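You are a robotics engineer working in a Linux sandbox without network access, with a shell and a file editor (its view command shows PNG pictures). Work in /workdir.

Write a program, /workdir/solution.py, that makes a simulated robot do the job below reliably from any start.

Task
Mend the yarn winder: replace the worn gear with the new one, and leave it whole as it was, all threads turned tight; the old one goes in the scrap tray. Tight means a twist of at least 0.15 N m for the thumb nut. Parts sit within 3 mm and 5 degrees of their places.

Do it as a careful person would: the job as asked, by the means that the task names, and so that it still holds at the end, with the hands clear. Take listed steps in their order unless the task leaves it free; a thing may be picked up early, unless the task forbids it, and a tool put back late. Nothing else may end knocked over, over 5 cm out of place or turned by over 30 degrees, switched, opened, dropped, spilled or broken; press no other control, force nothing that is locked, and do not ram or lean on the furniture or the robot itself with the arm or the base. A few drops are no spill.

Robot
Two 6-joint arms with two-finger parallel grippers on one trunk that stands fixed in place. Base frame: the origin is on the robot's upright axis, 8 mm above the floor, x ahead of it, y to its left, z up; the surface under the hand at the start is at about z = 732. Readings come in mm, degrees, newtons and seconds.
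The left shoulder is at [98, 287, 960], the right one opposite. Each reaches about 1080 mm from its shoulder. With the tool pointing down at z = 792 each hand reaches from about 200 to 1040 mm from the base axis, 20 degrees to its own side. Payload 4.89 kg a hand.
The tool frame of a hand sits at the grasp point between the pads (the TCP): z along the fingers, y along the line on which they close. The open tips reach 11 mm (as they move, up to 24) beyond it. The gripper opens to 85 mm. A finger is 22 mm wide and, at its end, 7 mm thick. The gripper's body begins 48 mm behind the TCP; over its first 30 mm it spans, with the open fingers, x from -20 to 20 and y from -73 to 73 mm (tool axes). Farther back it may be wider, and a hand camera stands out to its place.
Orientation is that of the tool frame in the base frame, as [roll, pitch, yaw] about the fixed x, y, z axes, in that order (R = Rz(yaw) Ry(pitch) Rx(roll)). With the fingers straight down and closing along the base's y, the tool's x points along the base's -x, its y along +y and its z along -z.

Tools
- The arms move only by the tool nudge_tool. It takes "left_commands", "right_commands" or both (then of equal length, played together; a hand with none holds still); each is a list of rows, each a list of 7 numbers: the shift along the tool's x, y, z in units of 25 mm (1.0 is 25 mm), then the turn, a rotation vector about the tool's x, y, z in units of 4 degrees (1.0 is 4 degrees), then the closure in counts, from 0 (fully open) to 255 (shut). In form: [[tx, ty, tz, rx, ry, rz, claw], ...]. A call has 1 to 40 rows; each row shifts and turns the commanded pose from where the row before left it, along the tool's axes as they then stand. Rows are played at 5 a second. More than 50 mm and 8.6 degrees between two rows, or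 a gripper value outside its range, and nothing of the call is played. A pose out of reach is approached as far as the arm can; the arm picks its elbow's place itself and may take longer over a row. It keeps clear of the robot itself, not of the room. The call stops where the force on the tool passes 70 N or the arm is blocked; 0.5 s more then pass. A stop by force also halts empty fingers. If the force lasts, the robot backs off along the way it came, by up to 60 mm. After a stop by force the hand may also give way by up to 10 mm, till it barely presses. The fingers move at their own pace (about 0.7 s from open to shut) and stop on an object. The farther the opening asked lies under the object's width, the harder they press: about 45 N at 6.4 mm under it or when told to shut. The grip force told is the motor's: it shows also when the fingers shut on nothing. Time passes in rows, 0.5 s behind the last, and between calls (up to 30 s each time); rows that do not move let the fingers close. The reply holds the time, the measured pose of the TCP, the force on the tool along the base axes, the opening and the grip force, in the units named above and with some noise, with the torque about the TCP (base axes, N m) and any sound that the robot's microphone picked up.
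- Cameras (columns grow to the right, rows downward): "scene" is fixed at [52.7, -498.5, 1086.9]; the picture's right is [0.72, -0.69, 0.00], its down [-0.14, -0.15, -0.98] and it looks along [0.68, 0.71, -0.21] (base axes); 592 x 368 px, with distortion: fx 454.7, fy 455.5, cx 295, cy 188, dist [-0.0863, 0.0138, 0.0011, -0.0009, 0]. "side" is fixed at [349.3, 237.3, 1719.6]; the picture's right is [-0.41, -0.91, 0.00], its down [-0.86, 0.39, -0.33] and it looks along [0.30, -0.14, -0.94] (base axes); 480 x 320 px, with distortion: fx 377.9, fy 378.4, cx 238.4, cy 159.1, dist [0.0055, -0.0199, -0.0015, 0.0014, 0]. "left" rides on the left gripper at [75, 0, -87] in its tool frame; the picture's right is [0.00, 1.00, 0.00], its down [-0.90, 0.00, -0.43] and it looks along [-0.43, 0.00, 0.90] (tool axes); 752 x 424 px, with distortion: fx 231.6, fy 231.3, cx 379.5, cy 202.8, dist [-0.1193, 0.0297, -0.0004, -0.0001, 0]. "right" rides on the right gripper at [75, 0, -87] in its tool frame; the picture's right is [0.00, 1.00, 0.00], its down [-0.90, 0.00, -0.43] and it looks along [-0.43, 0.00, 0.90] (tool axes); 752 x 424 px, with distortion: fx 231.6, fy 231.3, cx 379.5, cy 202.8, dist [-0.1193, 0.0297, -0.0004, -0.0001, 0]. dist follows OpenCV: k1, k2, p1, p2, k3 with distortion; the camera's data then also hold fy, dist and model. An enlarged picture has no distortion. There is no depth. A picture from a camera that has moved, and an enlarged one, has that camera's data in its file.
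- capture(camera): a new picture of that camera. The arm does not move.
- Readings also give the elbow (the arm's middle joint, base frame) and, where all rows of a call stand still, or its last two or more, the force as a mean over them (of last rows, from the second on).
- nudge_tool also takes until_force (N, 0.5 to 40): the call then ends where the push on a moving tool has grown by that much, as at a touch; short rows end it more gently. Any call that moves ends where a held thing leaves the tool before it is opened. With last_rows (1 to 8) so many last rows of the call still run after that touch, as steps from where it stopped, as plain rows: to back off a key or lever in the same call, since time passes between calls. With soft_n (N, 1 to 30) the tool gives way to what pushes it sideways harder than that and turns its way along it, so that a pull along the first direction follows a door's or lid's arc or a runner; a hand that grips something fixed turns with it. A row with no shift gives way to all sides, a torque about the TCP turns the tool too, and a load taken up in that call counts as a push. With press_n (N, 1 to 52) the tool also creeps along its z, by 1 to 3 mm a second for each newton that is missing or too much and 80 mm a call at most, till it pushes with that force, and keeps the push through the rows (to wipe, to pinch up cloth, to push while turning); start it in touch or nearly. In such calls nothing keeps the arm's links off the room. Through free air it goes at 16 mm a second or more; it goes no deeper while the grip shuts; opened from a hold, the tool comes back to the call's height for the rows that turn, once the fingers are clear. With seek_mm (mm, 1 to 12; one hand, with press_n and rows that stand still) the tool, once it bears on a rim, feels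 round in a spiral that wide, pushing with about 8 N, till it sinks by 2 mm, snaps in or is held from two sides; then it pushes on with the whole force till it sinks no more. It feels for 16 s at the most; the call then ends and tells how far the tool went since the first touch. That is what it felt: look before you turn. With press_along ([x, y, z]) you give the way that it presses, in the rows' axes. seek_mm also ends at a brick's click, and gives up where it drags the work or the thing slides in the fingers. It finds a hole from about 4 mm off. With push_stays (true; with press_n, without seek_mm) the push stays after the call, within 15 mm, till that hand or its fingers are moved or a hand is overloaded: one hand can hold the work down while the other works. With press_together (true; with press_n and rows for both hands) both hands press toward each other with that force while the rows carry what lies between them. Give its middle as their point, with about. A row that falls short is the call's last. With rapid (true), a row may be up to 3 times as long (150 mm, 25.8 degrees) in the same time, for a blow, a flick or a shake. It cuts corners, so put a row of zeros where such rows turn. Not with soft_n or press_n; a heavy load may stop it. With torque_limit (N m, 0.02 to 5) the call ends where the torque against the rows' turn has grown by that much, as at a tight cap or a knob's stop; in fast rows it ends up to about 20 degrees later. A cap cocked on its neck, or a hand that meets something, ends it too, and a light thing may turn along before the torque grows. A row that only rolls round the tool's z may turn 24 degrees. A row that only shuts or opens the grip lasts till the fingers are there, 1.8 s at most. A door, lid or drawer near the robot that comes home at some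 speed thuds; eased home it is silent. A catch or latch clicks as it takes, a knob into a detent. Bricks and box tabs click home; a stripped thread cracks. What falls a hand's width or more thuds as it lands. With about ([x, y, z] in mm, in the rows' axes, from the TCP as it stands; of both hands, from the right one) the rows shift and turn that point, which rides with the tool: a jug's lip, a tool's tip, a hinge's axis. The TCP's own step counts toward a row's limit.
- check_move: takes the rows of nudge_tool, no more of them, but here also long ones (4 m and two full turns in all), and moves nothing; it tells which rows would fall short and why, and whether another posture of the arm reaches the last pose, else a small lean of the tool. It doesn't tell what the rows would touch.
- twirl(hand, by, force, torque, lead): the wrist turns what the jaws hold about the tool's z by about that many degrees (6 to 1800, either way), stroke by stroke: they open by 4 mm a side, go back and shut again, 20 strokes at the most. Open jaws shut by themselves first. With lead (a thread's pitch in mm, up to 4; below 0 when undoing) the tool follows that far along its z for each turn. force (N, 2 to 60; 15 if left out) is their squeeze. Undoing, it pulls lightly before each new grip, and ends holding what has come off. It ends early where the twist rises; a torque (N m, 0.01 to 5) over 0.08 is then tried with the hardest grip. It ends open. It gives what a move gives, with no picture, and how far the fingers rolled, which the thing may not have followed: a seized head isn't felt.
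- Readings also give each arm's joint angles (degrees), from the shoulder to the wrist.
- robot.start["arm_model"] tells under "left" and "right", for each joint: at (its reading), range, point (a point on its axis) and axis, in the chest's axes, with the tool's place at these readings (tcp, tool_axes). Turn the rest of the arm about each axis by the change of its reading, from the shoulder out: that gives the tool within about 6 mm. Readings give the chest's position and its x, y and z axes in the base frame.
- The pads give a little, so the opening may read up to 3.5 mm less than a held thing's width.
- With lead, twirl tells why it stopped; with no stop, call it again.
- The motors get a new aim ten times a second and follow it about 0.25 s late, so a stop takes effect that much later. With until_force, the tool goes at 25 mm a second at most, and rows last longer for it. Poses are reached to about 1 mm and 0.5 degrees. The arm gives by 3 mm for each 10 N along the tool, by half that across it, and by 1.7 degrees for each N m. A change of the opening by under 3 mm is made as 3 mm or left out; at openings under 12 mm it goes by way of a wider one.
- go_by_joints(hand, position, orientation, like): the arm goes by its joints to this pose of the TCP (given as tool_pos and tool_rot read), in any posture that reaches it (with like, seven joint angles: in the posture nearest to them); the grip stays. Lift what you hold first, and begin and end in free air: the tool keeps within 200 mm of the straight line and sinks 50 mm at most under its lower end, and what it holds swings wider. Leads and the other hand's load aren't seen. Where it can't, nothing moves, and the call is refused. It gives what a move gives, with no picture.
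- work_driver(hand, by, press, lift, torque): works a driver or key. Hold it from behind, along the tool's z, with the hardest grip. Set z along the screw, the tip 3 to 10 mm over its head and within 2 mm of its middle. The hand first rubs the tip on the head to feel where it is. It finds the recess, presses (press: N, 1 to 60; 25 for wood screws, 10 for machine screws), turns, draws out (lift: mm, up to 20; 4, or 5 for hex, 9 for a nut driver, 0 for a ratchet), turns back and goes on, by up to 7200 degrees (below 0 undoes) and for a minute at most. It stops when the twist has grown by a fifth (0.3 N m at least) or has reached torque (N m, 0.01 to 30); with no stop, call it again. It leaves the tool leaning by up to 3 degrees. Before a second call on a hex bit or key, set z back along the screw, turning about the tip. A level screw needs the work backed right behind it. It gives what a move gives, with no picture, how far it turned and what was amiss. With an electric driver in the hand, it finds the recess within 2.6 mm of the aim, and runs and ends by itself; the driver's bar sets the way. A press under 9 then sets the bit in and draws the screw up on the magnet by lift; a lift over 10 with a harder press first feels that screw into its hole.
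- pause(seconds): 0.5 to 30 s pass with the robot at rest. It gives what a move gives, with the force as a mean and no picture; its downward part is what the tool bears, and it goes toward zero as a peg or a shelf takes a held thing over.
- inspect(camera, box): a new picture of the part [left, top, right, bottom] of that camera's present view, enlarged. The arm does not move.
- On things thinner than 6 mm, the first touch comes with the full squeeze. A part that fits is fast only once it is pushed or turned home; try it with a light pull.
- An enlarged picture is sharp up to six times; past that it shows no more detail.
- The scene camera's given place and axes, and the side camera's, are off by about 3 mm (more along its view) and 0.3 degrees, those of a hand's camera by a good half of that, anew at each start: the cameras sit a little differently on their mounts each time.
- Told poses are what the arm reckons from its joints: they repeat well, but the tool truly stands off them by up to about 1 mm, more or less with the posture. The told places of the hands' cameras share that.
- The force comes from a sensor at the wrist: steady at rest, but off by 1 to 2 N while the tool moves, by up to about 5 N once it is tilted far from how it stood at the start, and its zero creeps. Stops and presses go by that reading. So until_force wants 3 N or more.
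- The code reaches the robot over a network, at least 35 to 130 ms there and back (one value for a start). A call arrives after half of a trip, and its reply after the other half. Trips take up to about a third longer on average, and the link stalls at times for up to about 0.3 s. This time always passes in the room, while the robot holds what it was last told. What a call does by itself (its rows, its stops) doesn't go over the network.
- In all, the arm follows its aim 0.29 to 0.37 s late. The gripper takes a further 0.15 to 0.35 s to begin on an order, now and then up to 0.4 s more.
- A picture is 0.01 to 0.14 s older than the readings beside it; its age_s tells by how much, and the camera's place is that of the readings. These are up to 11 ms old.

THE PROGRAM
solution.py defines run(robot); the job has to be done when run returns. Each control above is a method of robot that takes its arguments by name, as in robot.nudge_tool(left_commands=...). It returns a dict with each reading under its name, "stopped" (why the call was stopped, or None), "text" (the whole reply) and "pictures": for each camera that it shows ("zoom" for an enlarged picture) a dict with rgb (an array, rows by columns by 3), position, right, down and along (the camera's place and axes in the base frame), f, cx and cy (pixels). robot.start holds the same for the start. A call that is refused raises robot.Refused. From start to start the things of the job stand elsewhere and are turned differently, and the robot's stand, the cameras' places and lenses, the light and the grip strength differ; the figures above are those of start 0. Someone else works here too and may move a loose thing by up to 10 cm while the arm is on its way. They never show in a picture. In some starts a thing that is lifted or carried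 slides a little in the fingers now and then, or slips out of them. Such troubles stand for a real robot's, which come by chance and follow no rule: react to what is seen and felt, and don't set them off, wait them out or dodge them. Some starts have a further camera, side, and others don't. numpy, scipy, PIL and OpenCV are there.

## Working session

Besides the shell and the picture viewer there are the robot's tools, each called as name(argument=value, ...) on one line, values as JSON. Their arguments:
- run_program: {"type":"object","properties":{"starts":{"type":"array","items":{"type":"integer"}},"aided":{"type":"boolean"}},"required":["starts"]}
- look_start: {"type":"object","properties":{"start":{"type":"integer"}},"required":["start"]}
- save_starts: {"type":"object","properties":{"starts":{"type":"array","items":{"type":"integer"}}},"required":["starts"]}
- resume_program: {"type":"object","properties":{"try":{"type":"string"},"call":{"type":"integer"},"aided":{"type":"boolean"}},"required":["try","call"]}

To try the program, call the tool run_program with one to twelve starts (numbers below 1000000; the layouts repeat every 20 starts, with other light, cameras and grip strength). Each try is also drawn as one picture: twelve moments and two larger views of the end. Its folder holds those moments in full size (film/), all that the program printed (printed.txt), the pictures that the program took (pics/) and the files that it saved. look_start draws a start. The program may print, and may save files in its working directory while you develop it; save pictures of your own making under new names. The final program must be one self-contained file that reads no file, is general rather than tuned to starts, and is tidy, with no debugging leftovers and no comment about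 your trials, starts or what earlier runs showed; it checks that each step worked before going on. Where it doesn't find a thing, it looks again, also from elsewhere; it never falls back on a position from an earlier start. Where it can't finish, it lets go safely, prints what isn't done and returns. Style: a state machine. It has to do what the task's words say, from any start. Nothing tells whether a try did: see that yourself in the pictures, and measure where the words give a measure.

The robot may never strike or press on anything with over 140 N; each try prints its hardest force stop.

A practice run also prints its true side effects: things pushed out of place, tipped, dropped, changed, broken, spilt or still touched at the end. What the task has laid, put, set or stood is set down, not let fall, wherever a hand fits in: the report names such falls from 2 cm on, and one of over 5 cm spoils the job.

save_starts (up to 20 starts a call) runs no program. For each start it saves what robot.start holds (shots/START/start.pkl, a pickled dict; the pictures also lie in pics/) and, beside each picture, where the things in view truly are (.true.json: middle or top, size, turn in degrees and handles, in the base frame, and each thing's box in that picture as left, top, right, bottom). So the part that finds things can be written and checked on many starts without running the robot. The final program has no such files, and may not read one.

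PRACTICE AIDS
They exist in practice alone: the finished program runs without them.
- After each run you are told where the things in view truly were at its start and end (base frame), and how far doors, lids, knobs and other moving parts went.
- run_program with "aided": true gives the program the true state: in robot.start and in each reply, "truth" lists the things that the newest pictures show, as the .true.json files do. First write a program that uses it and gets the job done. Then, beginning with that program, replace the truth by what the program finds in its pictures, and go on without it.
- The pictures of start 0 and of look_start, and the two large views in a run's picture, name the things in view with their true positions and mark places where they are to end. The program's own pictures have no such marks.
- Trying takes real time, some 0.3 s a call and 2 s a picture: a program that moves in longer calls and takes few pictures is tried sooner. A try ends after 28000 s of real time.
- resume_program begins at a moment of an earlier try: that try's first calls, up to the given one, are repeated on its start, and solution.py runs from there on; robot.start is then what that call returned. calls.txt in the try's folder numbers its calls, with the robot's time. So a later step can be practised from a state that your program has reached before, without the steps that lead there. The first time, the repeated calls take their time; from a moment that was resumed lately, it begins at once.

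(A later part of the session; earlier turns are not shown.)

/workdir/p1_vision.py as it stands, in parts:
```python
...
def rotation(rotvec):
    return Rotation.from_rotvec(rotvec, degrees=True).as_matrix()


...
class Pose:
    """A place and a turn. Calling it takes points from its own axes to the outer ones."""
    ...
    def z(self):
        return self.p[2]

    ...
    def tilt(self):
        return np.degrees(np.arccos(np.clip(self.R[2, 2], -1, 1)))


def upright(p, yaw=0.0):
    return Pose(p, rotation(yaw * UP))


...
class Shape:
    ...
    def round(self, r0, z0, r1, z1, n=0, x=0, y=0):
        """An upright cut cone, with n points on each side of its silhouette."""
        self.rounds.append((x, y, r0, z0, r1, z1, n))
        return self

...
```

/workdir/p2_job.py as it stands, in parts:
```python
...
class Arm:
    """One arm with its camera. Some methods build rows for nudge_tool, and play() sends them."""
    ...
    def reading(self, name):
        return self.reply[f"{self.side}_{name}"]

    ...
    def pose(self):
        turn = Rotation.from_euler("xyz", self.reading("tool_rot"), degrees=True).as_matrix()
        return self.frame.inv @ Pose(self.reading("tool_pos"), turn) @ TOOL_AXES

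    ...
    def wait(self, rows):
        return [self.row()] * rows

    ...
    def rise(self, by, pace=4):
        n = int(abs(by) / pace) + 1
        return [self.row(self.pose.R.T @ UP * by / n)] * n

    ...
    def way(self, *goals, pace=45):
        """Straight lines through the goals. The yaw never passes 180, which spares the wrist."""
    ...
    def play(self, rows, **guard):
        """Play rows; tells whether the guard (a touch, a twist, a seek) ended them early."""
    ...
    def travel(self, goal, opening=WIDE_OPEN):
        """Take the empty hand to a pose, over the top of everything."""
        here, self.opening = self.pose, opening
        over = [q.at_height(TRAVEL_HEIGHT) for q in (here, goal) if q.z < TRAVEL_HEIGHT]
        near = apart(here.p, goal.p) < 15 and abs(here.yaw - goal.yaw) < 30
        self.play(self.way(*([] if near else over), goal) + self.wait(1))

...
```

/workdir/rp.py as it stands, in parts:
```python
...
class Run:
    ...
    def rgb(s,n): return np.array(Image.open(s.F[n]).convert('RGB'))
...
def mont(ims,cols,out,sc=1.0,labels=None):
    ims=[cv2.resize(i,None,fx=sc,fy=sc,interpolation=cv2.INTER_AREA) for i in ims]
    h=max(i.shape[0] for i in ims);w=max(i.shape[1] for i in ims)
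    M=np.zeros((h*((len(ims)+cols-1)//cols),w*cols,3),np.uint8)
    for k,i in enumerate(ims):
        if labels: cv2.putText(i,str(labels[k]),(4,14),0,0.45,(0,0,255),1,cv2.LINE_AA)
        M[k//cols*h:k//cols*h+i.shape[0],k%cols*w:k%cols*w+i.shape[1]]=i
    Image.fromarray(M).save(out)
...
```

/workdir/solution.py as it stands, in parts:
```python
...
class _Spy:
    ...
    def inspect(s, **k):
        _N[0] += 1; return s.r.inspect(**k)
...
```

run_program(starts=[5,6,7,8,9,11,12,14,15,16,18,19])

```text
start 5: the program ran to its end; ended at 708 s after 335 calls; force stops 0; side effects: none; picture: runs/013_start5/film.png
truly, at the start (base frame, mm): large gear middle [697.0, 82.0, 779.0], turned -82.0 degrees; small gear middle [711.0, -25.0, 779.0], turned -82.0 degrees; new gear middle [759.0, 209.0, 761.0], turned 37.0 degrees; gear cover middle [704.0, 29.0, 806.0], turned -82.0 degrees; thumb nut middle [687.0, 153.0, 806.0], turned -82.0 degrees; thumb nut middle [721.0, -95.0, 806.0], turned -82.0 degrees; hand wheel middle [697.0, 82.0, 817.0], turned -82.0 degrees; winding cone middle [711.0, -25.0, 840.0], turned -82.0 degrees; worn gear middle [705.0, 19.0, 779.0], turned -82.0 degrees; scrap tray top [830.0, -237.0, 753.0], turned -82.0 degrees
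truly, at the end (base frame, mm): large gear middle [697.0, 82.0, 779.0], turned -82.0 degrees; small gear middle [711.0, -25.0, 779.0], turned -82.0 degrees; new gear middle [706.0, 19.0, 779.0], turned 37.0 degrees; gear cover middle [704.0, 28.0, 806.0], turned -82.0 degrees; thumb nut middle [687.0, 153.0, 806.0], turned 29.0 degrees; thumb nut middle [721.0, -95.0, 806.0], turned 142.0 degrees; hand wheel middle [697.0, 82.0, 817.0], turned -82.0 degrees; winding cone middle [711.0, -25.0, 840.0], turned -82.0 degrees; worn gear middle [828.0, -238.0, 765.0], turned -83.0 degrees; scrap tray top [830.0, -237.0, 753.0], turned -82.0 degrees
The winder is mended, and the worn gear is in the scrap tray.
t 707.9 calls 335

start 6: the program ran to its end; ended at 735 s after 356 calls; force stops 0; side effects: none; picture: runs/013_start6/film.png
truly, at the start (base frame, mm): large gear middle [684.0, 92.0, 777.0], turned -88.0 degrees; small gear middle [688.0, -16.0, 777.0], turned -88.0 degrees; new gear middle [617.0, 324.0, 759.0], turned 104.0 degrees; gear cover middle [686.0, 38.0, 804.0], turned -88.0 degrees; thumb nut middle [682.0, 163.0, 804.0], turned -88.0 degrees; thumb nut middle [691.0, -87.0, 804.0], turned -88.0 degrees; hand wheel middle [684.0, 92.0, 815.0], turned -88.0 degrees; winding cone middle [688.0, -16.0, 839.0], turned -88.0 degrees; worn gear middle [687.0, 28.0, 777.0], turned -88.0 degrees; scrap tray top [786.0, -239.0, 751.0], turned -88.0 degrees
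truly, at the end (base frame, mm): large gear middle [684.0, 92.0, 777.0], turned -88.0 degrees; small gear middle [688.0, -16.0, 777.0], turned -88.0 degrees; new gear middle [686.0, 28.0, 777.0], turned 114.0 degrees; gear cover middle [686.0, 37.0, 804.0], turned -88.0 degrees; thumb nut middle [682.0, 163.0, 804.0], turned 18.0 degrees; thumb nut middle [691.0, -87.0, 804.0], turned 35.0 degrees; hand wheel middle [684.0, 92.0, 815.0], turned -88.0 degrees; winding cone middle [688.0, -16.0, 839.0], turned -88.0 degrees; worn gear middle [788.0, -238.0, 763.0], turned -88.0 degrees; scrap tray top [786.0, -239.0, 751.0], turned -88.0 degrees
hand wheel, carry: stopped in row 15 (left hand): the held thing left the tool; the commanded pose is now the measured one
new gear, carry: stopped in row 6 (left hand): the held thing left the tool; the commanded pose is now the measured one
The winder is mended, and the worn gear is in the scrap tray.
t 735.3 calls 356

start 7: the program ran to its end; ended at 744 s after 348 calls; force stops 0; side effects: none; picture: runs/013_start7/film.png
truly, at the start (base frame, mm): large gear middle [750.0, 113.0, 763.0], turned -77.0 degrees; small gear middle [774.0, 8.0, 763.0], turned -77.0 degrees; new gear middle [655.0, 255.0, 745.0], turned -6.0 degrees; gear cover middle [762.0, 60.0, 790.0], turned -77.0 degrees; thumb nut middle [734.0, 182.0, 790.0], turned -77.0 degrees; thumb nut middle [790.0, -62.0, 790.0], turned -77.0 degrees; hand wheel middle [750.0, 113.0, 801.0], turned -77.0 degrees; winding cone middle [774.0, 8.0, 824.0], turned -77.0 degrees; worn gear middle [764.0, 51.0, 763.0], turned -77.0 degrees; scrap tray top [913.0, -193.0, 737.0], turned -77.0 degrees; scrap tray middle [913.0, -193.0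, 744.0], turned -77.0 degrees
truly, at the end (base frame, mm): large gear middle [750.0, 113.0, 763.0], turned -77.0 degrees; small gear middle [774.0, 8.0, 763.0], turned -77.0 degrees; new gear middle [765.0, 50.0, 763.0], turned -2.0 degrees; gear cover middle [761.0, 60.0, 790.0], turned -77.0 degrees; thumb nut middle [734.0, 182.0, 790.0], turned 167.0 degrees; thumb nut middle [790.0, -62.0, 790.0], turned 21.0 degrees; hand wheel middle [750.0, 113.0, 801.0], turned -77.0 degrees; winding cone middle [774.0, 8.0, 824.0], turned -77.0 degrees; worn gear middle [914.0, -193.0, 749.0], turned -77.0 degrees; scrap tray top [913.0, -193.0, 737.0], turned -77.0 degrees
hand wheel, carry: stopped in row 11 (left hand): the held thing left the tool; the commanded pose is now the measured one
The winder is mended, and the worn gear is in the scrap tray.
t 743.7 calls 348

start 8: the program ran to its end; ended at 702 s after 319 calls; force stops 0; side effects: none; picture: runs/013_start8/film.png
truly, at the start (base frame, mm): large gear middle [582.0, 88.0, 773.0], turned -86.0 degrees; small gear middle [590.0, -20.0, 773.0], turned -86.0 degrees; new gear middle [649.0, 254.0, 755.0], turned 83.0 degrees; gear cover middle [586.0, 34.0, 800.0], turned -86.0 degrees; thumb nut middle [577.0, 159.0, 800.0], turned -86.0 degrees; thumb nut middle [596.0, -91.0, 800.0], turned -86.0 degrees; hand wheel middle [582.0, 88.0, 811.0], turned -86.0 degrees; winding cone middle [590.0, -20.0, 834.0], turned -86.0 degrees; worn gear middle [587.0, 24.0, 773.0], turned -86.0 degrees; scrap tray top [697.0, -238.0, 747.0], turned -86.0 degrees; scrap tray middle [697.0, -238.0, 754.0], turned -86.0 degrees; leaflet middle [869.0, 79.0, 875.0], turned -73.0 degrees
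truly, at the end (base frame, mm): large gear middle [582.0, 88.0, 773.0], turned -86.0 degrees; small gear middle [590.0, -20.0, 773.0], turned -86.0 degrees; new gear middle [587.0, 24.0, 773.0], turned 79.0 degrees; gear cover middle [586.0, 34.0, 800.0], turned -86.0 degrees; thumb nut middle [577.0, 159.0, 800.0], turned 23.0 degrees; thumb nut middle [596.0, -91.0, 800.0], turned 50.0 degrees; hand wheel middle [582.0, 88.0, 811.0], turned -86.0 degrees; winding cone middle [590.0, -20.0, 834.0], turned -85.0 degrees; worn gear middle [695.0, -238.0, 759.0], turned -86.0 degrees; scrap tray top [697.0, -238.0, 747.0], turned -86.0 degrees
The winder is mended, and the worn gear is in the scrap tray.
t 702.5 calls 319

start 9: the program ran to its end; ended at 710 s after 346 calls; force stops 0; side effects: none; picture: runs/013_start9/film.png
truly, at the start (base frame, mm): large gear middle [789.0, 117.0, 762.0], turned -101.0 degrees; small gear middle [767.0, 11.0, 762.0], turned -101.0 degrees; new gear middle [621.0, 76.0, 744.0], turned 94.0 degrees; gear cover middle [778.0, 64.0, 789.0], turned -101.0 degrees; thumb nut middle [803.0, 186.0, 789.0], turned -101.0 degrees; thumb nut middle [753.0, -59.0, 789.0], turned -101.0 degrees; hand wheel middle [789.0, 117.0, 800.0], turned -101.0 degrees; winding cone middle [767.0, 11.0, 823.0], turned -101.0 degrees; worn gear middle [776.0, 54.0, 762.0], turned -101.0 degrees; scrap tray top [811.0, -229.0, 736.0], turned -101.0 degrees; scrap tray middle [811.0, -229.0, 743.0], turned -101.0 degrees
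truly, at the end (base frame, mm): large gear middle [789.0, 117.0, 762.0], turned -101.0 degrees; small gear middle [767.0, 11.0, 762.0], turned -101.0 degrees; new gear middle [776.0, 54.0, 762.0], turned 108.0 degrees; gear cover middle [778.0, 65.0, 789.0], turned -102.0 degrees; thumb nut middle [803.0, 186.0, 789.0], turned 134.0 degrees; thumb nut middle [753.0, -59.0, 789.0], turned 64.0 degrees; hand wheel middle [789.0, 117.0, 800.0], turned -101.0 degrees; winding cone middle [767.0, 11.0, 823.0], turned -102.0 degrees; worn gear middle [810.0, -228.0, 748.0], turned -101.0 degrees; scrap tray top [811.0, -229.0, 736.0], turned -101.0 degrees
The winder is mended, and the worn gear is in the scrap tray.
t 710.4 calls 346

start 11: the program ran to its end; ended at 749 s after 347 calls; force stops 0; side effects: none; picture: runs/013_start11/film.png
truly, at the start (base frame, mm): large gear middle [696.0, 154.0, 760.0], turned -83.0 degrees; small gear middle [708.0, 46.0, 760.0], turned -83.0 degrees; new gear middle [621.0, 452.0, 742.0], turned 64.0 degrees; gear cover middle [702.0, 100.0, 787.0], turned -83.0 degrees; thumb nut middle [687.0, 224.0, 787.0], turned -83.0 degrees; thumb nut middle [717.0, -24.0, 787.0], turned -83.0 degrees; hand wheel middle [696.0, 154.0, 798.0], turned -83.0 degrees; winding cone middle [708.0, 46.0, 822.0], turned -83.0 degrees; worn gear middle [703.0, 90.0, 760.0], turned -83.0 degrees; scrap tray top [824.0, -167.0, 734.0], turned -83.0 degrees; scrap tray middle [824.0, -167.0, 741.0], turned -83.0 degrees
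truly, at the end (base frame, mm): large gear middle [696.0, 154.0, 760.0], turned -83.0 degrees; small gear middle [708.0, 46.0, 760.0], turned -83.0 degrees; new gear middle [703.0, 90.0, 760.0], turned 67.0 degrees; gear cover middle [701.0, 100.0, 787.0], turned -84.0 degrees; thumb nut middle [687.0, 224.0, 787.0], turned 163.0 degrees; thumb nut middle [717.0, -24.0, 787.0], turned 40.0 degrees; hand wheel middle [696.0, 154.0, 798.0], turned -83.0 degrees; winding cone middle [708.0, 46.0, 822.0], turned -78.0 degrees; worn gear middle [822.0, -167.0, 746.0], turned -84.0 degrees; scrap tray top [824.0, -167.0, 734.0], turned -83.0 degrees
The winder is mended, and the worn gear is in the scrap tray.
t 749.3 calls 347

start 12: the program ran to its end; ended at 730 s after 346 calls; force stops 0; side effects: none; picture: runs/013_start12/film.png
truly, at the start (base frame, mm): large gear middle [634.0, 166.0, 764.0], turned -88.0 degrees; small gear middle [638.0, 59.0, 764.0], turned -88.0 degrees; new gear middle [772.0, 140.0, 746.0], turned 20.0 degrees; gear cover middle [636.0, 113.0, 791.0], turned -88.0 degrees; thumb nut middle [631.0, 237.0, 791.0], turned -88.0 degrees; thumb nut middle [640.0, -12.0, 791.0], turned -88.0 degrees; hand wheel middle [634.0, 166.0, 802.0], turned -88.0 degrees; winding cone middle [638.0, 59.0, 826.0], turned -88.0 degrees; worn gear middle [636.0, 103.0, 764.0], turned -88.0 degrees; scrap tray top [736.0, -164.0, 738.0], turned -88.0 degrees; scrap tray middle [736.0, -164.0, 745.0], turned -88.0 degrees
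truly, at the end (base frame, mm): large gear middle [634.0, 166.0, 764.0], turned -88.0 degrees; small gear middle [638.0, 59.0, 764.0], turned -88.0 degrees; new gear middle [636.0, 102.0, 764.0], turned 17.0 degrees; gear cover middle [635.0, 112.0, 791.0], turned -88.0 degrees; thumb nut middle [631.0, 237.0, 791.0], turned 147.0 degrees; thumb nut middle [640.0, -12.0, 791.0], turned 159.0 degrees; hand wheel middle [634.0, 166.0, 802.0], turned -88.0 degrees; winding cone middle [638.0, 59.0, 826.0], turned -88.0 degrees; worn gear middle [737.0, -164.0, 750.0], turned -88.0 degrees; scrap tray top [736.0, -164.0, 738.0], turned -88.0 degrees
The winder is mended, and the worn gear is in the scrap tray.
t 729.7 calls 346

start 14: the program ran to its end; ended at 706 s after 340 calls; force stops 0; side effects: none; picture: runs/013_start14/film.png
truly, at the start (base frame, mm): large gear middle [672.0, 120.0, 776.0], turned -87.0 degrees; small gear middle [678.0, 12.0, 776.0], turned -87.0 degrees; new gear middle [661.0, 353.0, 758.0], turned -162.0 degrees; gear cover middle [675.0, 66.0, 803.0], turned -87.0 degrees; thumb nut middle [669.0, 190.0, 803.0], turned -87.0 degrees; thumb nut middle [681.0, -59.0, 803.0], turned -87.0 degrees; hand wheel middle [672.0, 120.0, 814.0], turned -87.0 degrees; winding cone middle [678.0, 12.0, 838.0], turned -87.0 degrees; worn gear middle [675.0, 56.0, 776.0], turned -87.0 degrees; scrap tray top [779.0, -210.0, 750.0], turned -87.0 degrees; scrap tray middle [779.0, -210.0, 757.0], turned -87.0 degrees; leaflet middle [937.0, 96.0, 879.0], turned -97.0 degrees
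truly, at the end (base frame, mm): large gear middle [672.0, 120.0, 776.0], turned -87.0 degrees; small gear middle [678.0, 12.0, 776.0], turned -87.0 degrees; new gear middle [676.0, 56.0, 776.0], turned -161.0 degrees; gear cover middle [675.0, 65.0, 803.0], turned -87.0 degrees; thumb nut middle [669.0, 190.0, 803.0], turned 149.0 degrees; thumb nut middle [681.0, -59.0, 803.0], turned 139.0 degrees; hand wheel middle [672.0, 120.0, 814.0], turned -87.0 degrees; winding cone middle [678.0, 12.0, 838.0], turned -87.0 degrees; worn gear middle [777.0, -208.0, 762.0], turned -88.0 degrees; scrap tray top [779.0, -210.0, 750.0], turned -87.0 degrees
The winder is mended, and the worn gear is in the scrap tray.
t 706.4 calls 340

start 15: the program ran to its end; ended at 741 s after 344 calls; force stops 0; side effects: none; picture: runs/013_start15/film.png
truly, at the start (base frame, mm): large gear middle [674.0, 93.0, 769.0], turned -95.0 degrees; small gear middle [664.0, -15.0, 769.0], turned -95.0 degrees; new gear middle [779.0, 275.0, 751.0], turned 44.0 degrees; gear cover middle [669.0, 39.0, 796.0], turned -95.0 degrees; thumb nut middle [680.0, 163.0, 796.0], turned -95.0 degrees; thumb nut middle [658.0, -86.0, 796.0], turned -95.0 degrees; hand wheel middle [674.0, 93.0, 807.0], turned -95.0 degrees; winding cone middle [664.0, -15.0, 830.0], turned -95.0 degrees; worn gear middle [668.0, 29.0, 769.0], turned -95.0 degrees; scrap tray top [734.0, -248.0, 743.0], turned -95.0 degrees; scrap tray middle [734.0, -248.0, 750.0], turned -95.0 degrees
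truly, at the end (base frame, mm): large gear middle [674.0, 93.0, 769.0], turned -95.0 degrees; small gear middle [664.0, -15.0, 769.0], turned -95.0 degrees; new gear middle [668.0, 29.0, 769.0], turned 41.0 degrees; gear cover middle [669.0, 39.0, 796.0], turned -95.0 degrees; thumb nut middle [680.0, 163.0, 796.0], turned 128.0 degrees; thumb nut middle [658.0, -86.0, 796.0], turned 5.0 degrees; hand wheel middle [674.0, 93.0, 807.0], turned -95.0 degrees; winding cone middle [664.0, -15.0, 830.0], turned -96.0 degrees; worn gear middle [734.0, -247.0, 755.0], turned -94.0 degrees; scrap tray top [734.0, -248.0, 743.0], turned -95.0 degrees
gear cover, carry: stopped in row 5 (left hand): the held thing left the tool; the commanded pose is now the measured one
The winder is mended, and the worn gear is in the scrap tray.
t 741.3 calls 344

start 16: the program ran to its end; ended at 604 s after 355 calls; force stops 0; side effects: none; picture: runs/013_start16/film.png
truly, at the start (base frame, mm): large gear middle [634.0, -57.0, 769.0], turned -99.0 degrees; small gear middle [618.0, -163.0, 769.0], turned -99.0 degrees; new gear middle [610.0, 194.0, 751.0], turned 128.0 degrees; gear cover middle [626.0, -110.0, 796.0], turned -99.0 degrees; thumb nut middle [644.0, 14.0, 796.0], turned -99.0 degrees; thumb nut middle [607.0, -234.0, 796.0], turned -99.0 degrees; hand wheel middle [634.0, -57.0, 807.0], turned -99.0 degrees; winding cone middle [618.0, -163.0, 830.0], turned -99.0 degrees; worn gear middle [624.0, -120.0, 769.0], turned -99.0 degrees; scrap tray top [673.0, -400.0, 743.0], turned -99.0 degrees; scrap tray middle [673.0, -400.0, 750.0], turned -99.0 degrees
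truly, at the end (base frame, mm): 
left thumb nut, carry: stopped in row 6 (left hand): the held thing left the tool; the commanded pose is now the measured one
Stopped: stopped in row 6 (left hand): the held thing left the tool; the commanded pose is now the measured one.
Not done: fit the left thumb nut; fit the hand wheel; fit the right thumb nut; fit the winding cone.
t 603.9 calls 355

start 18: the program ran to its end; ended at 708 s after 331 calls; force stops 0; side effects: none; picture: runs/013_start18/film.png
truly, at the start (base frame, mm): large gear middle [709.0, 84.0, 770.0], turned -82.0 degrees; small gear middle [723.0, -23.0, 770.0], turned -82.0 degrees; new gear middle [714.0, 262.0, 752.0], turned -50.0 degrees; gear cover middle [716.0, 30.0, 797.0], turned -82.0 degrees; thumb nut middle [699.0, 154.0, 797.0], turned -82.0 degrees; thumb nut middle [732.0, -94.0, 797.0], turned -82.0 degrees; hand wheel middle [709.0, 84.0, 808.0], turned -82.0 degrees; winding cone middle [723.0, -23.0, 832.0], turned -82.0 degrees; worn gear middle [717.0, 20.0, 770.0], turned -82.0 degrees; scrap tray top [842.0, -235.0, 744.0], turned -82.0 degrees
truly, at the end (base frame, mm): large gear middle [709.0, 84.0, 770.0], turned -82.0 degrees; small gear middle [723.0, -23.0, 770.0], turned -82.0 degrees; new gear middle [717.0, 20.0, 770.0], turned -53.0 degrees; gear cover middle [716.0, 30.0, 797.0], turned -83.0 degrees; thumb nut middle [699.0, 154.0, 797.0], turned 149.0 degrees; thumb nut middle [732.0, -94.0, 797.0], turned 2.0 degrees; hand wheel middle [709.0, 84.0, 808.0], turned -82.0 degrees; winding cone middle [723.0, -23.0, 832.0], turned -83.0 degrees; worn gear middle [841.0, -236.0, 756.0], turned -82.0 degrees; scrap tray top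 [842.0, -235.0, 744.0], turned -82.0 degrees
The winder is mended, and the worn gear is in the scrap tray.
t 707.8 calls 331

start 19: the program ran to its end; ended at 748 s after 344 calls; force stops 0; side effects: none; picture: runs/013_start19/film.png
truly, at the start (base frame, mm): large gear middle [649.0, 14.0, 766.0], turned -96.0 degrees; small gear middle [637.0, -93.0, 766.0], turned -96.0 degrees; new gear middle [786.0, 74.0, 748.0], turned 112.0 degrees; gear cover middle [643.0, -39.0, 793.0], turned -96.0 degrees; thumb nut middle [657.0, 85.0, 793.0], turned -96.0 degrees; thumb nut middle [629.0, -164.0, 793.0], turned -96.0 degrees; hand wheel middle [649.0, 14.0, 804.0], turned -96.0 degrees; winding cone middle [637.0, -93.0, 827.0], turned -96.0 degrees; worn gear middle [642.0, -49.0, 766.0], turned -96.0 degrees; scrap tray top [700.0, -328.0, 740.0], turned -96.0 degrees; scrap tray middle [700.0, -328.0, 747.0], turned -96.0 degrees; leaflet middle [955.0, -90.0, 868.0], turned -99.0 degrees
truly, at the end (base frame, mm): large gear middle [649.0, 14.0, 766.0], turned -96.0 degrees; small gear middle [637.0, -93.0, 766.0], turned -96.0 degrees; new gear middle [642.0, -49.0, 766.0], turned 98.0 degrees; gear cover middle [643.0, -40.0, 793.0], turned -97.0 degrees; thumb nut middle [657.0, 85.0, 793.0], turned 168.0 degrees; thumb nut middle [629.0, -164.0, 793.0], turned 127.0 degrees; hand wheel middle [649.0, 14.0, 804.0], turned -97.0 degrees; winding cone middle [637.0, -93.0, 827.0], turned -96.0 degrees; worn gear middle [699.0, -327.0, 752.0], turned -97.0 degrees; scrap tray top [700.0, -328.0, 740.0], turned -96.0 degrees; scrap tray middle [700.0, -328.0, 747.0], turned -96.0 degrees
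left thumb nut, carry: stopped in row 22 (left hand): the held thing left the tool; the commanded pose is now the measured one
gear cover, carry: stopped in row 9 (left hand): the held thing left the tool; the commanded pose is now the measured one
The winder is mended, and the worn gear is in the scrap tray.
t 747.5 calls 344
```

```bash
cd /workdir; for s in 6 7 15 19 16; do echo "=== $s"; grep -B4 -A9 'TROUBLE' runs/013_start$s/log.txt | grep -v TROUBLE | cut -c1-190; done
```

```text
=== 6
DRAW_OFF  hand wheel ASIDE t172
     #73 l t175 n9 (-54.9 -0.3 117.9|-0.2 0.4 -0.2) w27.9 F [0.1, 0.1, -1.4] T -0.01  heard: pop
CARRY  hand wheel ASIDE t175
     #74 l t178 n15 (-225.4 -149.7 59.8|-0.2 0.4 -0.2) w0.0 F [-0.3, 0.1, 0.3] T 0.0  stopped in row 15 (left hand): the held thing left the tool
RECOVER  hand wheel ASIDE t178
     #75 l t180 n3 (-225.4 -149.7 59.8|-0.2 0.4 -0.2) w0.0 F [0.0, 0.4, -0.3] T 0.0  
LET_GO  hand wheel ASIDE t180
     #76 l t182 n4 (-225.2 -149.3 97.5|-0.1 0.4 -0.2) w40.0 F [-0.3, -0.2, -0.9] T -0.02  
LOOK  hand wheel ASIDE t182
     #77 l t183 n2 (-225.2 -149.6 77.4|-0.3 -0.1 -0.2) w62.0 F [0.1, 0.1, -0.3] T 0.02  
     @78 find pts160 g30 span20 cpu0.7 (-218.9 -160.5 -0.1|-0.0 -0.0 7.2) score 0.77 other 0.00
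NEXT_STEP  hand wheel ASIDE t183
LOOK  left thumb nut ASIDE t183
--
     #150 l t355 n1 (-378.3 -28.2 36.6|0.0 -0.1 -0.1) w19.6 F [-0.1, 0.2, -0.3] T -0.01  
DRAW_OFF  new gear MOUNT t355
CARRY  new gear MOUNT t355
     #151 l t357 n22 (-353.5 -26.3 132.2|-0.0 0.0 -0.0) w0.0 F [0.0, 0.5, -0.3] T -0.01  stopped in row 6 (left hand): the held thing left the tool
RECOVER  new gear MOUNT t357
     #152 l t358 n3 (-353.2 -26.2 132.1|0.0 -0.1 -0.1) w0.0 F [0.0, 0.2, -0.3] T -0.02  
LET_GO  new gear MOUNT t358
     #153 l t360 n3 (-353.2 -26.1 155.8|0.0 -0.1 -0.1) w32.0 F [-0.2, 0.1, -0.5] T -0.01  
LOOK  new gear MOUNT t360
     #154 l t361 n3 (-353.6 -26.9 65.4|0.0 -0.1 -0.1) w54.0 F [-0.6, 0.5, 0.2] T 0.01  
     @155 find pts208 g4 span20 cpu0.3 (-358.2 -25.2 -0.0|0.0 0.0 -4.4) score 0.11 other 0.00
SEARCH  new gear MOUNT t361
     #156 l t364 n7 (-351.4 -26.5 300.5|-0.1 0.1 0.4) w84.8 F [-0.2, -0.2, -0.9] T -0.01  
=== 7
     #230 l t521 n1 (-224.5 -165.5 35.6|0.1 0.3 0.1) w28.1 F [-0.2, 0.7, 0.4] T -0.01  
DRAW_OFF  hand wheel MOUNT t521
CARRY  hand wheel MOUNT t521
     #231 l t523 n15 (-108.4 -54.2 132.2|0.1 0.3 0.1) w0.0 F [-0.3, -0.1, 0.2] T -0.02  stopped in row 11 (left hand): the held thing left the tool
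RECOVER  hand wheel MOUNT t523
     #232 l t525 n3 (-108.3 -54.2 132.1|0.2 0.2 0.1) w0.0 F [-0.5, 0.7, 0.4] T -0.01  
LET_GO  hand wheel MOUNT t525
     #233 l t527 n4 (-108.1 -54.2 168.6|0.1 0.2 0.1) w40.0 F [-0.4, -0.4, 0.4] T -0.02  
LOOK  hand wheel MOUNT t527
     #234 l t528 n4 (-108.8 -55.0 78.3|0.1 0.2 0.1) w62.1 F [-0.3, -0.4, 0.7] T -0.01  
     @235 find pts160 g30 span20 cpu0.7 (-116.0 -51.7 -0.1|-0.0 -0.0 -84.7) score 0.08 other 0.08
SEARCH  hand wheel MOUNT t528
     #236 l t531 n6 (-107.9 -54.1 299.8|-0.2 -0.0 -0.4) w84.9 F [0.2, 0.1, 0.2] T -0.02  
=== 15
     #162 l t376 n1 (0.2 -151.3 33.1|-0.2 -0.1 -0.0) w12.0 F [0.1, -0.4, 0.4] T 0.07  
DRAW_OFF  gear cover MOUNT t376
CARRY  gear cover MOUNT t376
     #163 l t378 n12 (0.2 -145.5 127.8|-0.1 -0.1 -0.0) w0.0 F [0.0, -0.2, -0.5] T -0.03  stopped in row 5 (left hand): the held thing left the tool
RECOVER  gear cover MOUNT t378
     #164 l t379 n3 (0.1 -145.3 128.0|-0.1 -0.1 -0.0) w0.0 F [0.1, -0.1, -0.4] T -0.02  
LET_GO  gear cover MOUNT t379
     #165 l t381 n4 (0.2 -145.0 159.4|-0.1 -0.1 -0.0) w24.0 F [0.6, 0.1, -1.0] T -0.02  
LOOK  gear cover MOUNT t381
     #166 l t383 n3 (-0.3 -146.3 69.5|-0.1 -0.1 -0.0) w45.9 F [0.0, -0.1, -0.1] T 0.01  
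     @167 find pts248 g72 span20 cpu1.2 (-0.0 -151.6 -0.0|-0.0 0.0 0.0) score 0.83 other 0.00
GRASP  gear cover MOUNT t383
     #168 l t385 n2 (0.6 -150.5 56.6|-0.1 -0.1 -0.0) w24.0 F [0.4, 0.8, -0.7] T 0.0  
=== 19
DRAW_OFF  left thumb nut ASIDE t259
     #95 l t260 n3 (-124.5 0.3 96.3|-0.0 -0.1 119.8) w25.9 F [-0.1, -0.4, -1.3] T 0.0 {'until_force': 20} 
CARRY  left thumb nut ASIDE t260
     #96 l t265 n22 (-194.8 -134.5 57.9|-0.1 0.1 0.4) w0.0 F [-0.7, -0.3, 0.2] T 0.01  stopped in row 22 (left hand): the held thing left the tool
RECOVER  left thumb nut ASIDE t265
     #97 l t267 n3 (-194.8 -134.5 57.9|-0.0 0.1 0.4) w0.0 F [-0.4, 0.0, 0.2] T 0.01  
LET_GO  left thumb nut ASIDE t267
     #98 l t268 n3 (-195.1 -134.8 81.9|-0.0 0.1 0.4) w38.2 F [-0.4, -0.2, -0.5] T -0.01  
LOOK  left thumb nut ASIDE t268
     #99 l t270 n2 (-194.8 -134.3 58.2|-0.0 0.1 -0.1) w60.1 F [-0.7, -0.1, -0.3] T -0.01  
     @100 find pts106 g1 span20 cpu0.0 (-194.2 -133.8 -0.1|0.0 0.0 0.0) score 0.76 other 0.00
NEXT_STEP  left thumb nut ASIDE t270
LOOK  gear cover ASIDE t270
--
     #163 l t372 n1 (15.0 -165.2 32.9|0.2 0.3 0.1) w11.9 F [0.2, 0.2, -0.4] T 0.08  
DRAW_OFF  gear cover MOUNT t372
CARRY  gear cover MOUNT t372
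     #164 l t374 n12 (5.4 -63.4 128.5|0.1 0.3 0.1) w0.0 F [-0.1, 0.1, 0.3] T 0.01  stopped in row 9 (left hand): the held thing left the tool
RECOVER  gear cover MOUNT t374
     #165 l t376 n3 (5.7 -63.7 128.7|0.2 0.3 0.1) w0.0 F [0.1, 0.1, 0.2] T 0.0  
LET_GO  gear cover MOUNT t376
     #166 l t378 n4 (5.0 -63.9 159.5|0.2 0.3 0.1) w24.1 F [0.5, 0.2, -0.5] T 0.0  
LOOK  gear cover MOUNT t378
     #167 l t379 n3 (6.3 -64.4 70.0|-0.2 -0.0 0.1) w46.1 F [0.2, -0.2, -0.2] T 0.01  
     @168 find pts248 g72 span20 cpu1.1 (11.7 -64.3 -0.2|0.0 0.0 -88.2) score 0.21 other 0.18
SEARCH  gear cover MOUNT t379
     #169 l t382 n7 (5.6 -64.7 300.5|-0.0 -0.1 0.1) w85.0 F [0.0, 0.4, -0.1] T -0.02  
=== 16
     #183 l t396 n1 (-211.1 -27.6 27.8|-0.0 -0.3 -0.1) w25.9 F [-0.3, -0.8, 0.3] T 0.01  
DRAW_OFF  left thumb nut MOUNT t396
CARRY  left thumb nut MOUNT t396
     #184 l t398 n9 (-184.0 -18.8 123.5|-0.1 -0.1 -0.1) w0.0 F [-0.4, -0.1, -0.1] T 0.01  stopped in row 6 (left hand): the held thing left the tool
RECOVER  left thumb nut MOUNT t398
     #185 l t399 n3 (-183.8 -18.9 123.6|0.0 -0.2 -0.1) w0.0 F [-0.2, -0.1, 0.1] T 0.02  
LET_GO  left thumb nut MOUNT t399
     #186 l t401 n3 (-183.8 -18.7 147.9|-0.0 -0.3 -0.1) w38.1 F [-0.3, -0.5, -0.8] T 0.0  
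LOOK  left thumb nut MOUNT t401
     #187 l t404 n13 (-183.0 -19.9 57.7|-0.1 -0.0 -59.7) w59.8 F [-0.3, -0.9, 0.1] T 0.02  
     @188 find pts106 g1 span20 cpu0.0 (-168.8 -3.1 -0.1|0.0 0.0 0.0) score 0.33 other 0.00
SEARCH  left thumb nut MOUNT t404
     #189 l t408 n12 (-182.8 -20.0 300.1|0.2 0.2 -0.6) w84.7 F [-0.6, -0.4, -0.9] T -0.01  
```

View /workdir/runs/013_start16/film.png

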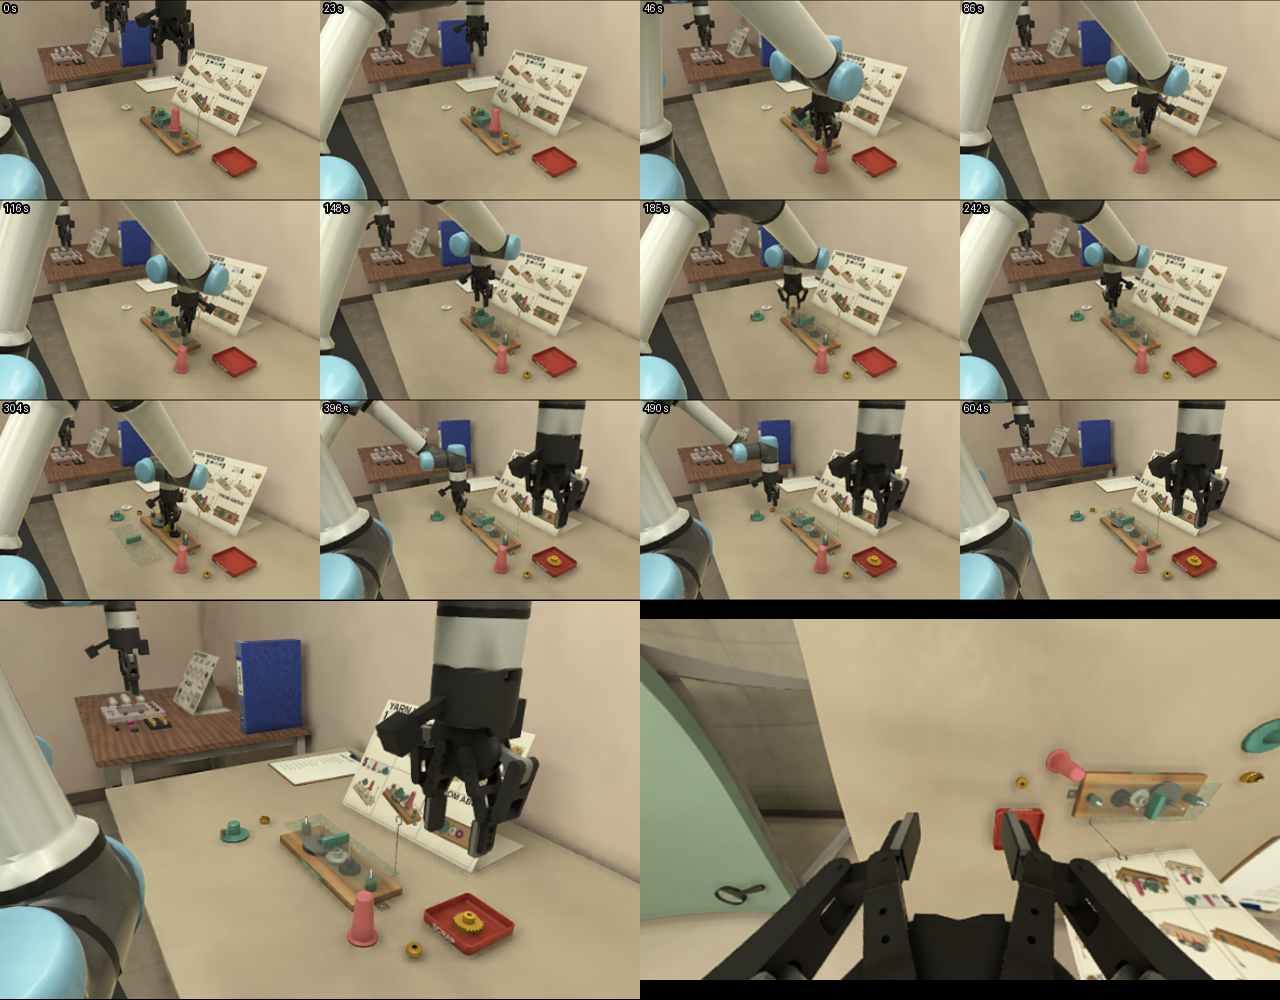

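```bash
cd /workdir && sed -n '/#189 /,$p' runs/013_start16/log.txt | head -24 | cut -c1-150; for s in 6 7 19; do grep -A8 '^SEARCH' runs/013_start$s/log.txt | cut -c1-130; done; python3 -c "
from rp import *
ims=[];lb=[]
for s,ns in ((16,[188,190,192]),(6,[155]),(7,[235]),(19,[168])):
    r=Run('013_start%d'%s)
    for n in ns: ims.append(r.rgb(n)); lb.append((s,n))
mont(ims,2,'pics/v.png',0.8,lb)
"
```

```text
     #189 l t408 n12 (-182.8 -20.0 300.1|0.2 0.2 -0.6) w84.7 F [-0.6, -0.4, -0.9] T -0.01  
     @190 find pts106 g1 span115 cpu0.2 (-257.8 -43.5 -0.0|0.0 0.0 0.0) score 0.87 other 0.47
LOOK  left thumb nut MOUNT t408
     #191 l t410 n8 (-257.1 -44.6 57.7|-0.1 0.0 0.2) w59.8 F [-0.5, -0.5, 0.1] T 0.02  
     @192 find pts106 g1 span20 cpu0.0 (-258.9 -45.4 -0.1|0.0 0.0 0.0) score 0.43 other 0.00
SEARCH  left thumb nut MOUNT t410
     #193 l t413 n7 (-258.3 -43.2 300.4|-0.1 0.0 0.2) w84.7 F [-0.3, -0.7, -0.9] T 0.0  
     @194 find pts106 g1 span115 cpu0.2 (-258.2 -43.8 -0.1|0.0 0.0 0.0) score 0.87 other 0.54
LOOK  left thumb nut MOUNT t413
     #195 l t415 n7 (-258.0 -43.4 57.6|0.0 -0.2 -0.3) w59.8 F [-0.6, -0.6, 0.1] T 0.02  
     @196 find pts106 g1 span20 cpu0.0 (-258.9 -44.9 -0.1|0.0 0.0 0.0) score 0.42 other 0.00
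SEARCH  left thumb nut MOUNT t415
     #197 l t417 n7 (-257.5 -44.2 300.4|0.0 0.0 0.2) w84.7 F [-0.2, -0.7, -0.7] T 0.0  
     @198 find pts106 g1 span115 cpu0.2 (-257.7 -43.5 -0.0|0.0 0.0 0.0) score 0.88 other 0.55
LOOK  left thumb nut MOUNT t417
     #199 l t420 n7 (-257.8 -43.8 57.7|0.2 0.2 -0.3) w59.8 F [0.2, -0.7, -0.1] T 0.01  
     @200 find pts106 g1 span20 cpu0.0 (-258.8 -45.4 -0.1|0.0 0.0 0.0) score 0.42 other 0.00
SEARCH  left thumb nut MOUNT t420
     #201 l t422 n7 (-257.9 -42.5 300.2|-0.3 -0.1 0.3) w84.7 F [-0.5, -0.4, -0.5] T 0.0  
     @202 find pts106 g1 span115 cpu0.2 (-258.2 -43.8 -0.0|0.0 0.0 0.0) score 0.88 other 0.56
LOOK  left thumb nut MOUNT t422
     #203 l t424 n7 (-258.4 -43.2 57.5|0.0 0.2 -0.2) w59.8 F [-0.3, -0.1, -0.2] T 0.02  
     @204 find pts106 g1 span20 cpu0.0 (-259.1 -45.3 -0.1|0.0 0.0 0.0) score 0.43 other 0.00
SEARCH  left thumb nut MOUNT t424
SEARCH  new gear MOUNT t343
     #142 l t346 n7 (-288.3 -58.1 300.1|0.0 0.1 -0.0) w85.0 F [0.2, 0.6, -0.9] T -0.01  
     @143 find pts208 g4 span115 cpu1.2 (-377.4 -27.4 -0.0|-0.0 0.0 3.0) score 0.68 other 0.00
LOOK  new gear MOUNT t346
     #144 l t349 n8 (-377.2 -27.7 66.1|0.2 0.4 -0.1) w54.3 F [-0.1, 0.6, -0.4] T 0.0  
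     @145 find pts208 g4 span20 cpu0.3 (-377.9 -28.2 0.2|-0.0 0.0 -12.0) score 0.85 other 0.00
GRASP  new gear MOUNT t349
     #146 l t351 n2 (-378.6 -28.4 52.6|0.0 -0.1 0.5) w32.4 F [-0.4, -0.2, 0.0] T 0.0  
     #147 l t352 n4 (-377.3 -28.4 36.6|0.0 -0.1 -0.1) w32.4 F [0.0, -0.3, -0.1] T 0.0 {'until_force': 5} 
--
SEARCH  new gear MOUNT t361
     #156 l t364 n7 (-351.4 -26.5 300.5|-0.1 0.1 0.4) w84.8 F [-0.2, -0.2, -0.9] T -0.01  
     @157 find pts208 g4 span115 cpu1.3 (-377.6 -27.9 0.0|0.0 0.0 -7.0) score 0.71 other 0.00
LOOK  new gear MOUNT t364
     #158 l t367 n7 (-378.3 -27.5 66.4|-0.0 0.1 -0.1) w54.0 F [0.2, -0.2, 0.0] T 0.0  
     @159 find pts208 g4 span20 cpu0.3 (-377.9 -28.3 0.3|0.0 0.0 -7.0) score 0.85 other 0.00
GRASP  new gear MOUNT t367
     #160 l t369 n2 (-378.3 -27.3 52.0|-0.0 0.1 -0.1) w32.0 F [-0.5, 0.2, 0.3] T 0.01  
     #161 l t371 n4 (-377.5 -28.5 36.7|-0.0 0.1 -0.1) w32.0 F [-0.3, 0.1, -0.2] T 0.01 {'until_force': 5} 
SEARCH  hand wheel MOUNT t528
     #236 l t531 n6 (-107.9 -54.1 299.8|-0.2 -0.0 -0.4) w84.9 F [0.2, 0.1, 0.2] T -0.02  
     @237 find pts160 g30 span115 cpu6.5 (-154.0 -106.7 0.4|-0.0 0.0 -70.6) score 0.88 other 0.00
LOOK  hand wheel MOUNT t531
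     #238 l t541 n14 (-153.8 -106.5 77.9|0.1 -0.1 -70.6) w62.1 F [-0.1, 0.4, 0.5] T -0.01  
     @239 find pts160 g30 span20 cpu0.8 (-154.5 -107.0 0.4|0.0 -0.0 -71.1) score 0.86 other 0.00
GRASP  hand wheel MOUNT t541
     #240 l t544 n2 (-154.4 -105.8 64.5|0.1 -0.1 -71.1) w40.0 F [-0.1, -0.3, 0.9] T 0.0  
     #241 l t546 n6 (-154.7 -107.3 35.9|-0.2 0.4 -71.1) w40.0 F [-0.3, -0.8, 0.6] T 0.01 {'until_force': 5} 
SEARCH  gear cover MOUNT t379
     #169 l t382 n7 (5.6 -64.7 300.5|-0.0 -0.1 0.1) w85.0 F [0.0, 0.4, -0.1] T -0.02  
     @170 find pts248 g72 span115 cpu15.0 (10.6 -117.4 0.2|0.0 0.0 -0.9) score 0.73 other 0.00
LOOK  gear cover MOUNT t382
     #171 l t400 n8 (10.2 -116.9 69.4|0.1 0.3 -0.9) w46.1 F [-0.7, 0.2, 0.3] T 0.0  
     @172 find pts248 g72 span20 cpu1.4 (11.4 -116.7 0.1|-0.0 0.0 -1.0) score 0.75 other 0.00
GRASP  gear cover MOUNT t400
     #173 l t403 n2 (11.6 -115.9 55.8|-0.0 -0.2 -0.9) w24.1 F [0.2, -0.3, -0.2] T -0.01  
     #174 l t405 n5 (11.9 -117.1 33.7|-0.0 -0.2 -0.9) w24.1 F [-0.1, 0.2, 0.3] T 0.01 {'until_force': 5} 
```

View /workdir/pics/v.png

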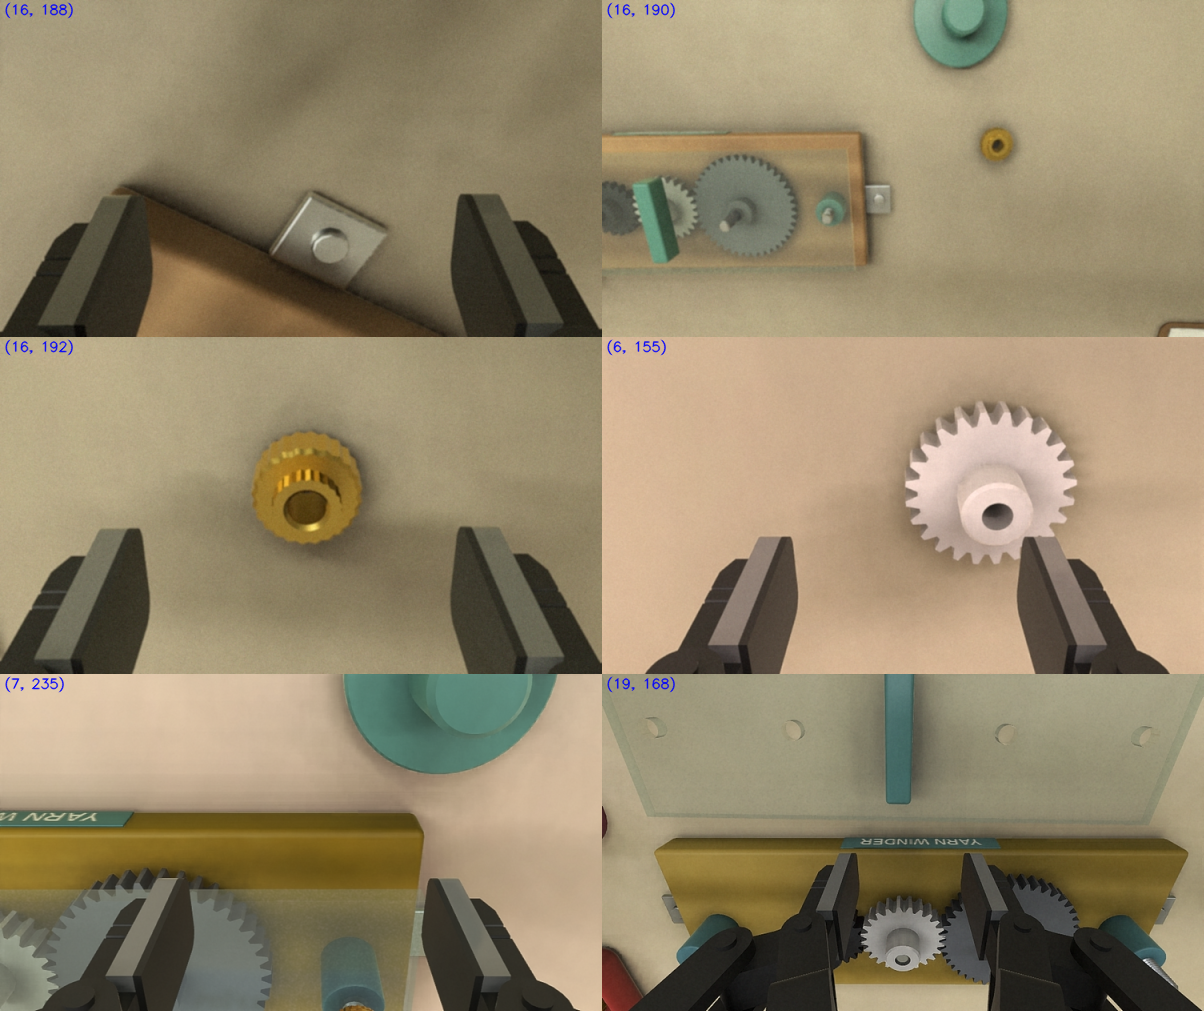

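```bash
cd /workdir && cp p1_vision.py p1_v1.py && cp p2_job.py p2_v1.py && cat > exp3.py <<'EOF'

def run(robot):
    a=Arm(robot,'left',upright((642,109,732),-88.6))
    def chk(goal):
        r=robot.check_move(left_commands=a.way(goal)[:40])
        print('CHK',{k:v for k,v in r.items() if k not in('text','pictures')},repr(r['text'][:500]))
    chk(upright((0,-150,100))); chk(upright((0,600,100))); chk(upright((0,-150,100),179)); chk(upright((100,-480,100)))
    for yaw,pitch in ((0,0),(0,45),(0,55),(90,45),(-90,45),(90,-45),(-90,-45)):
        g=upright((-50,-170,60),yaw)@Pose(R=rotation((pitch,0,0)))
        try:
            a.travel(g,26)
            a.play(a.rise(-55,2),until_force=4)
            print(yaw,pitch,'touch z',a.pose.z.round(1),'tilt',a.pose.tilt.round(1),a.reading('force'),a.reading('joint angles'))
            robot.inspect(camera='side',box=[90,60,390,260])
            a.play(a.rise(10)+a.wait(3)); print('   free',a.reading('force'))
        except Trouble as e: print(yaw,pitch,e,a.reply['text'][-300:])
    a.travel(upright((0,-150,250)))
EOF
cat clean.py exp3.py > solution.py
```

```text
(no output)
```

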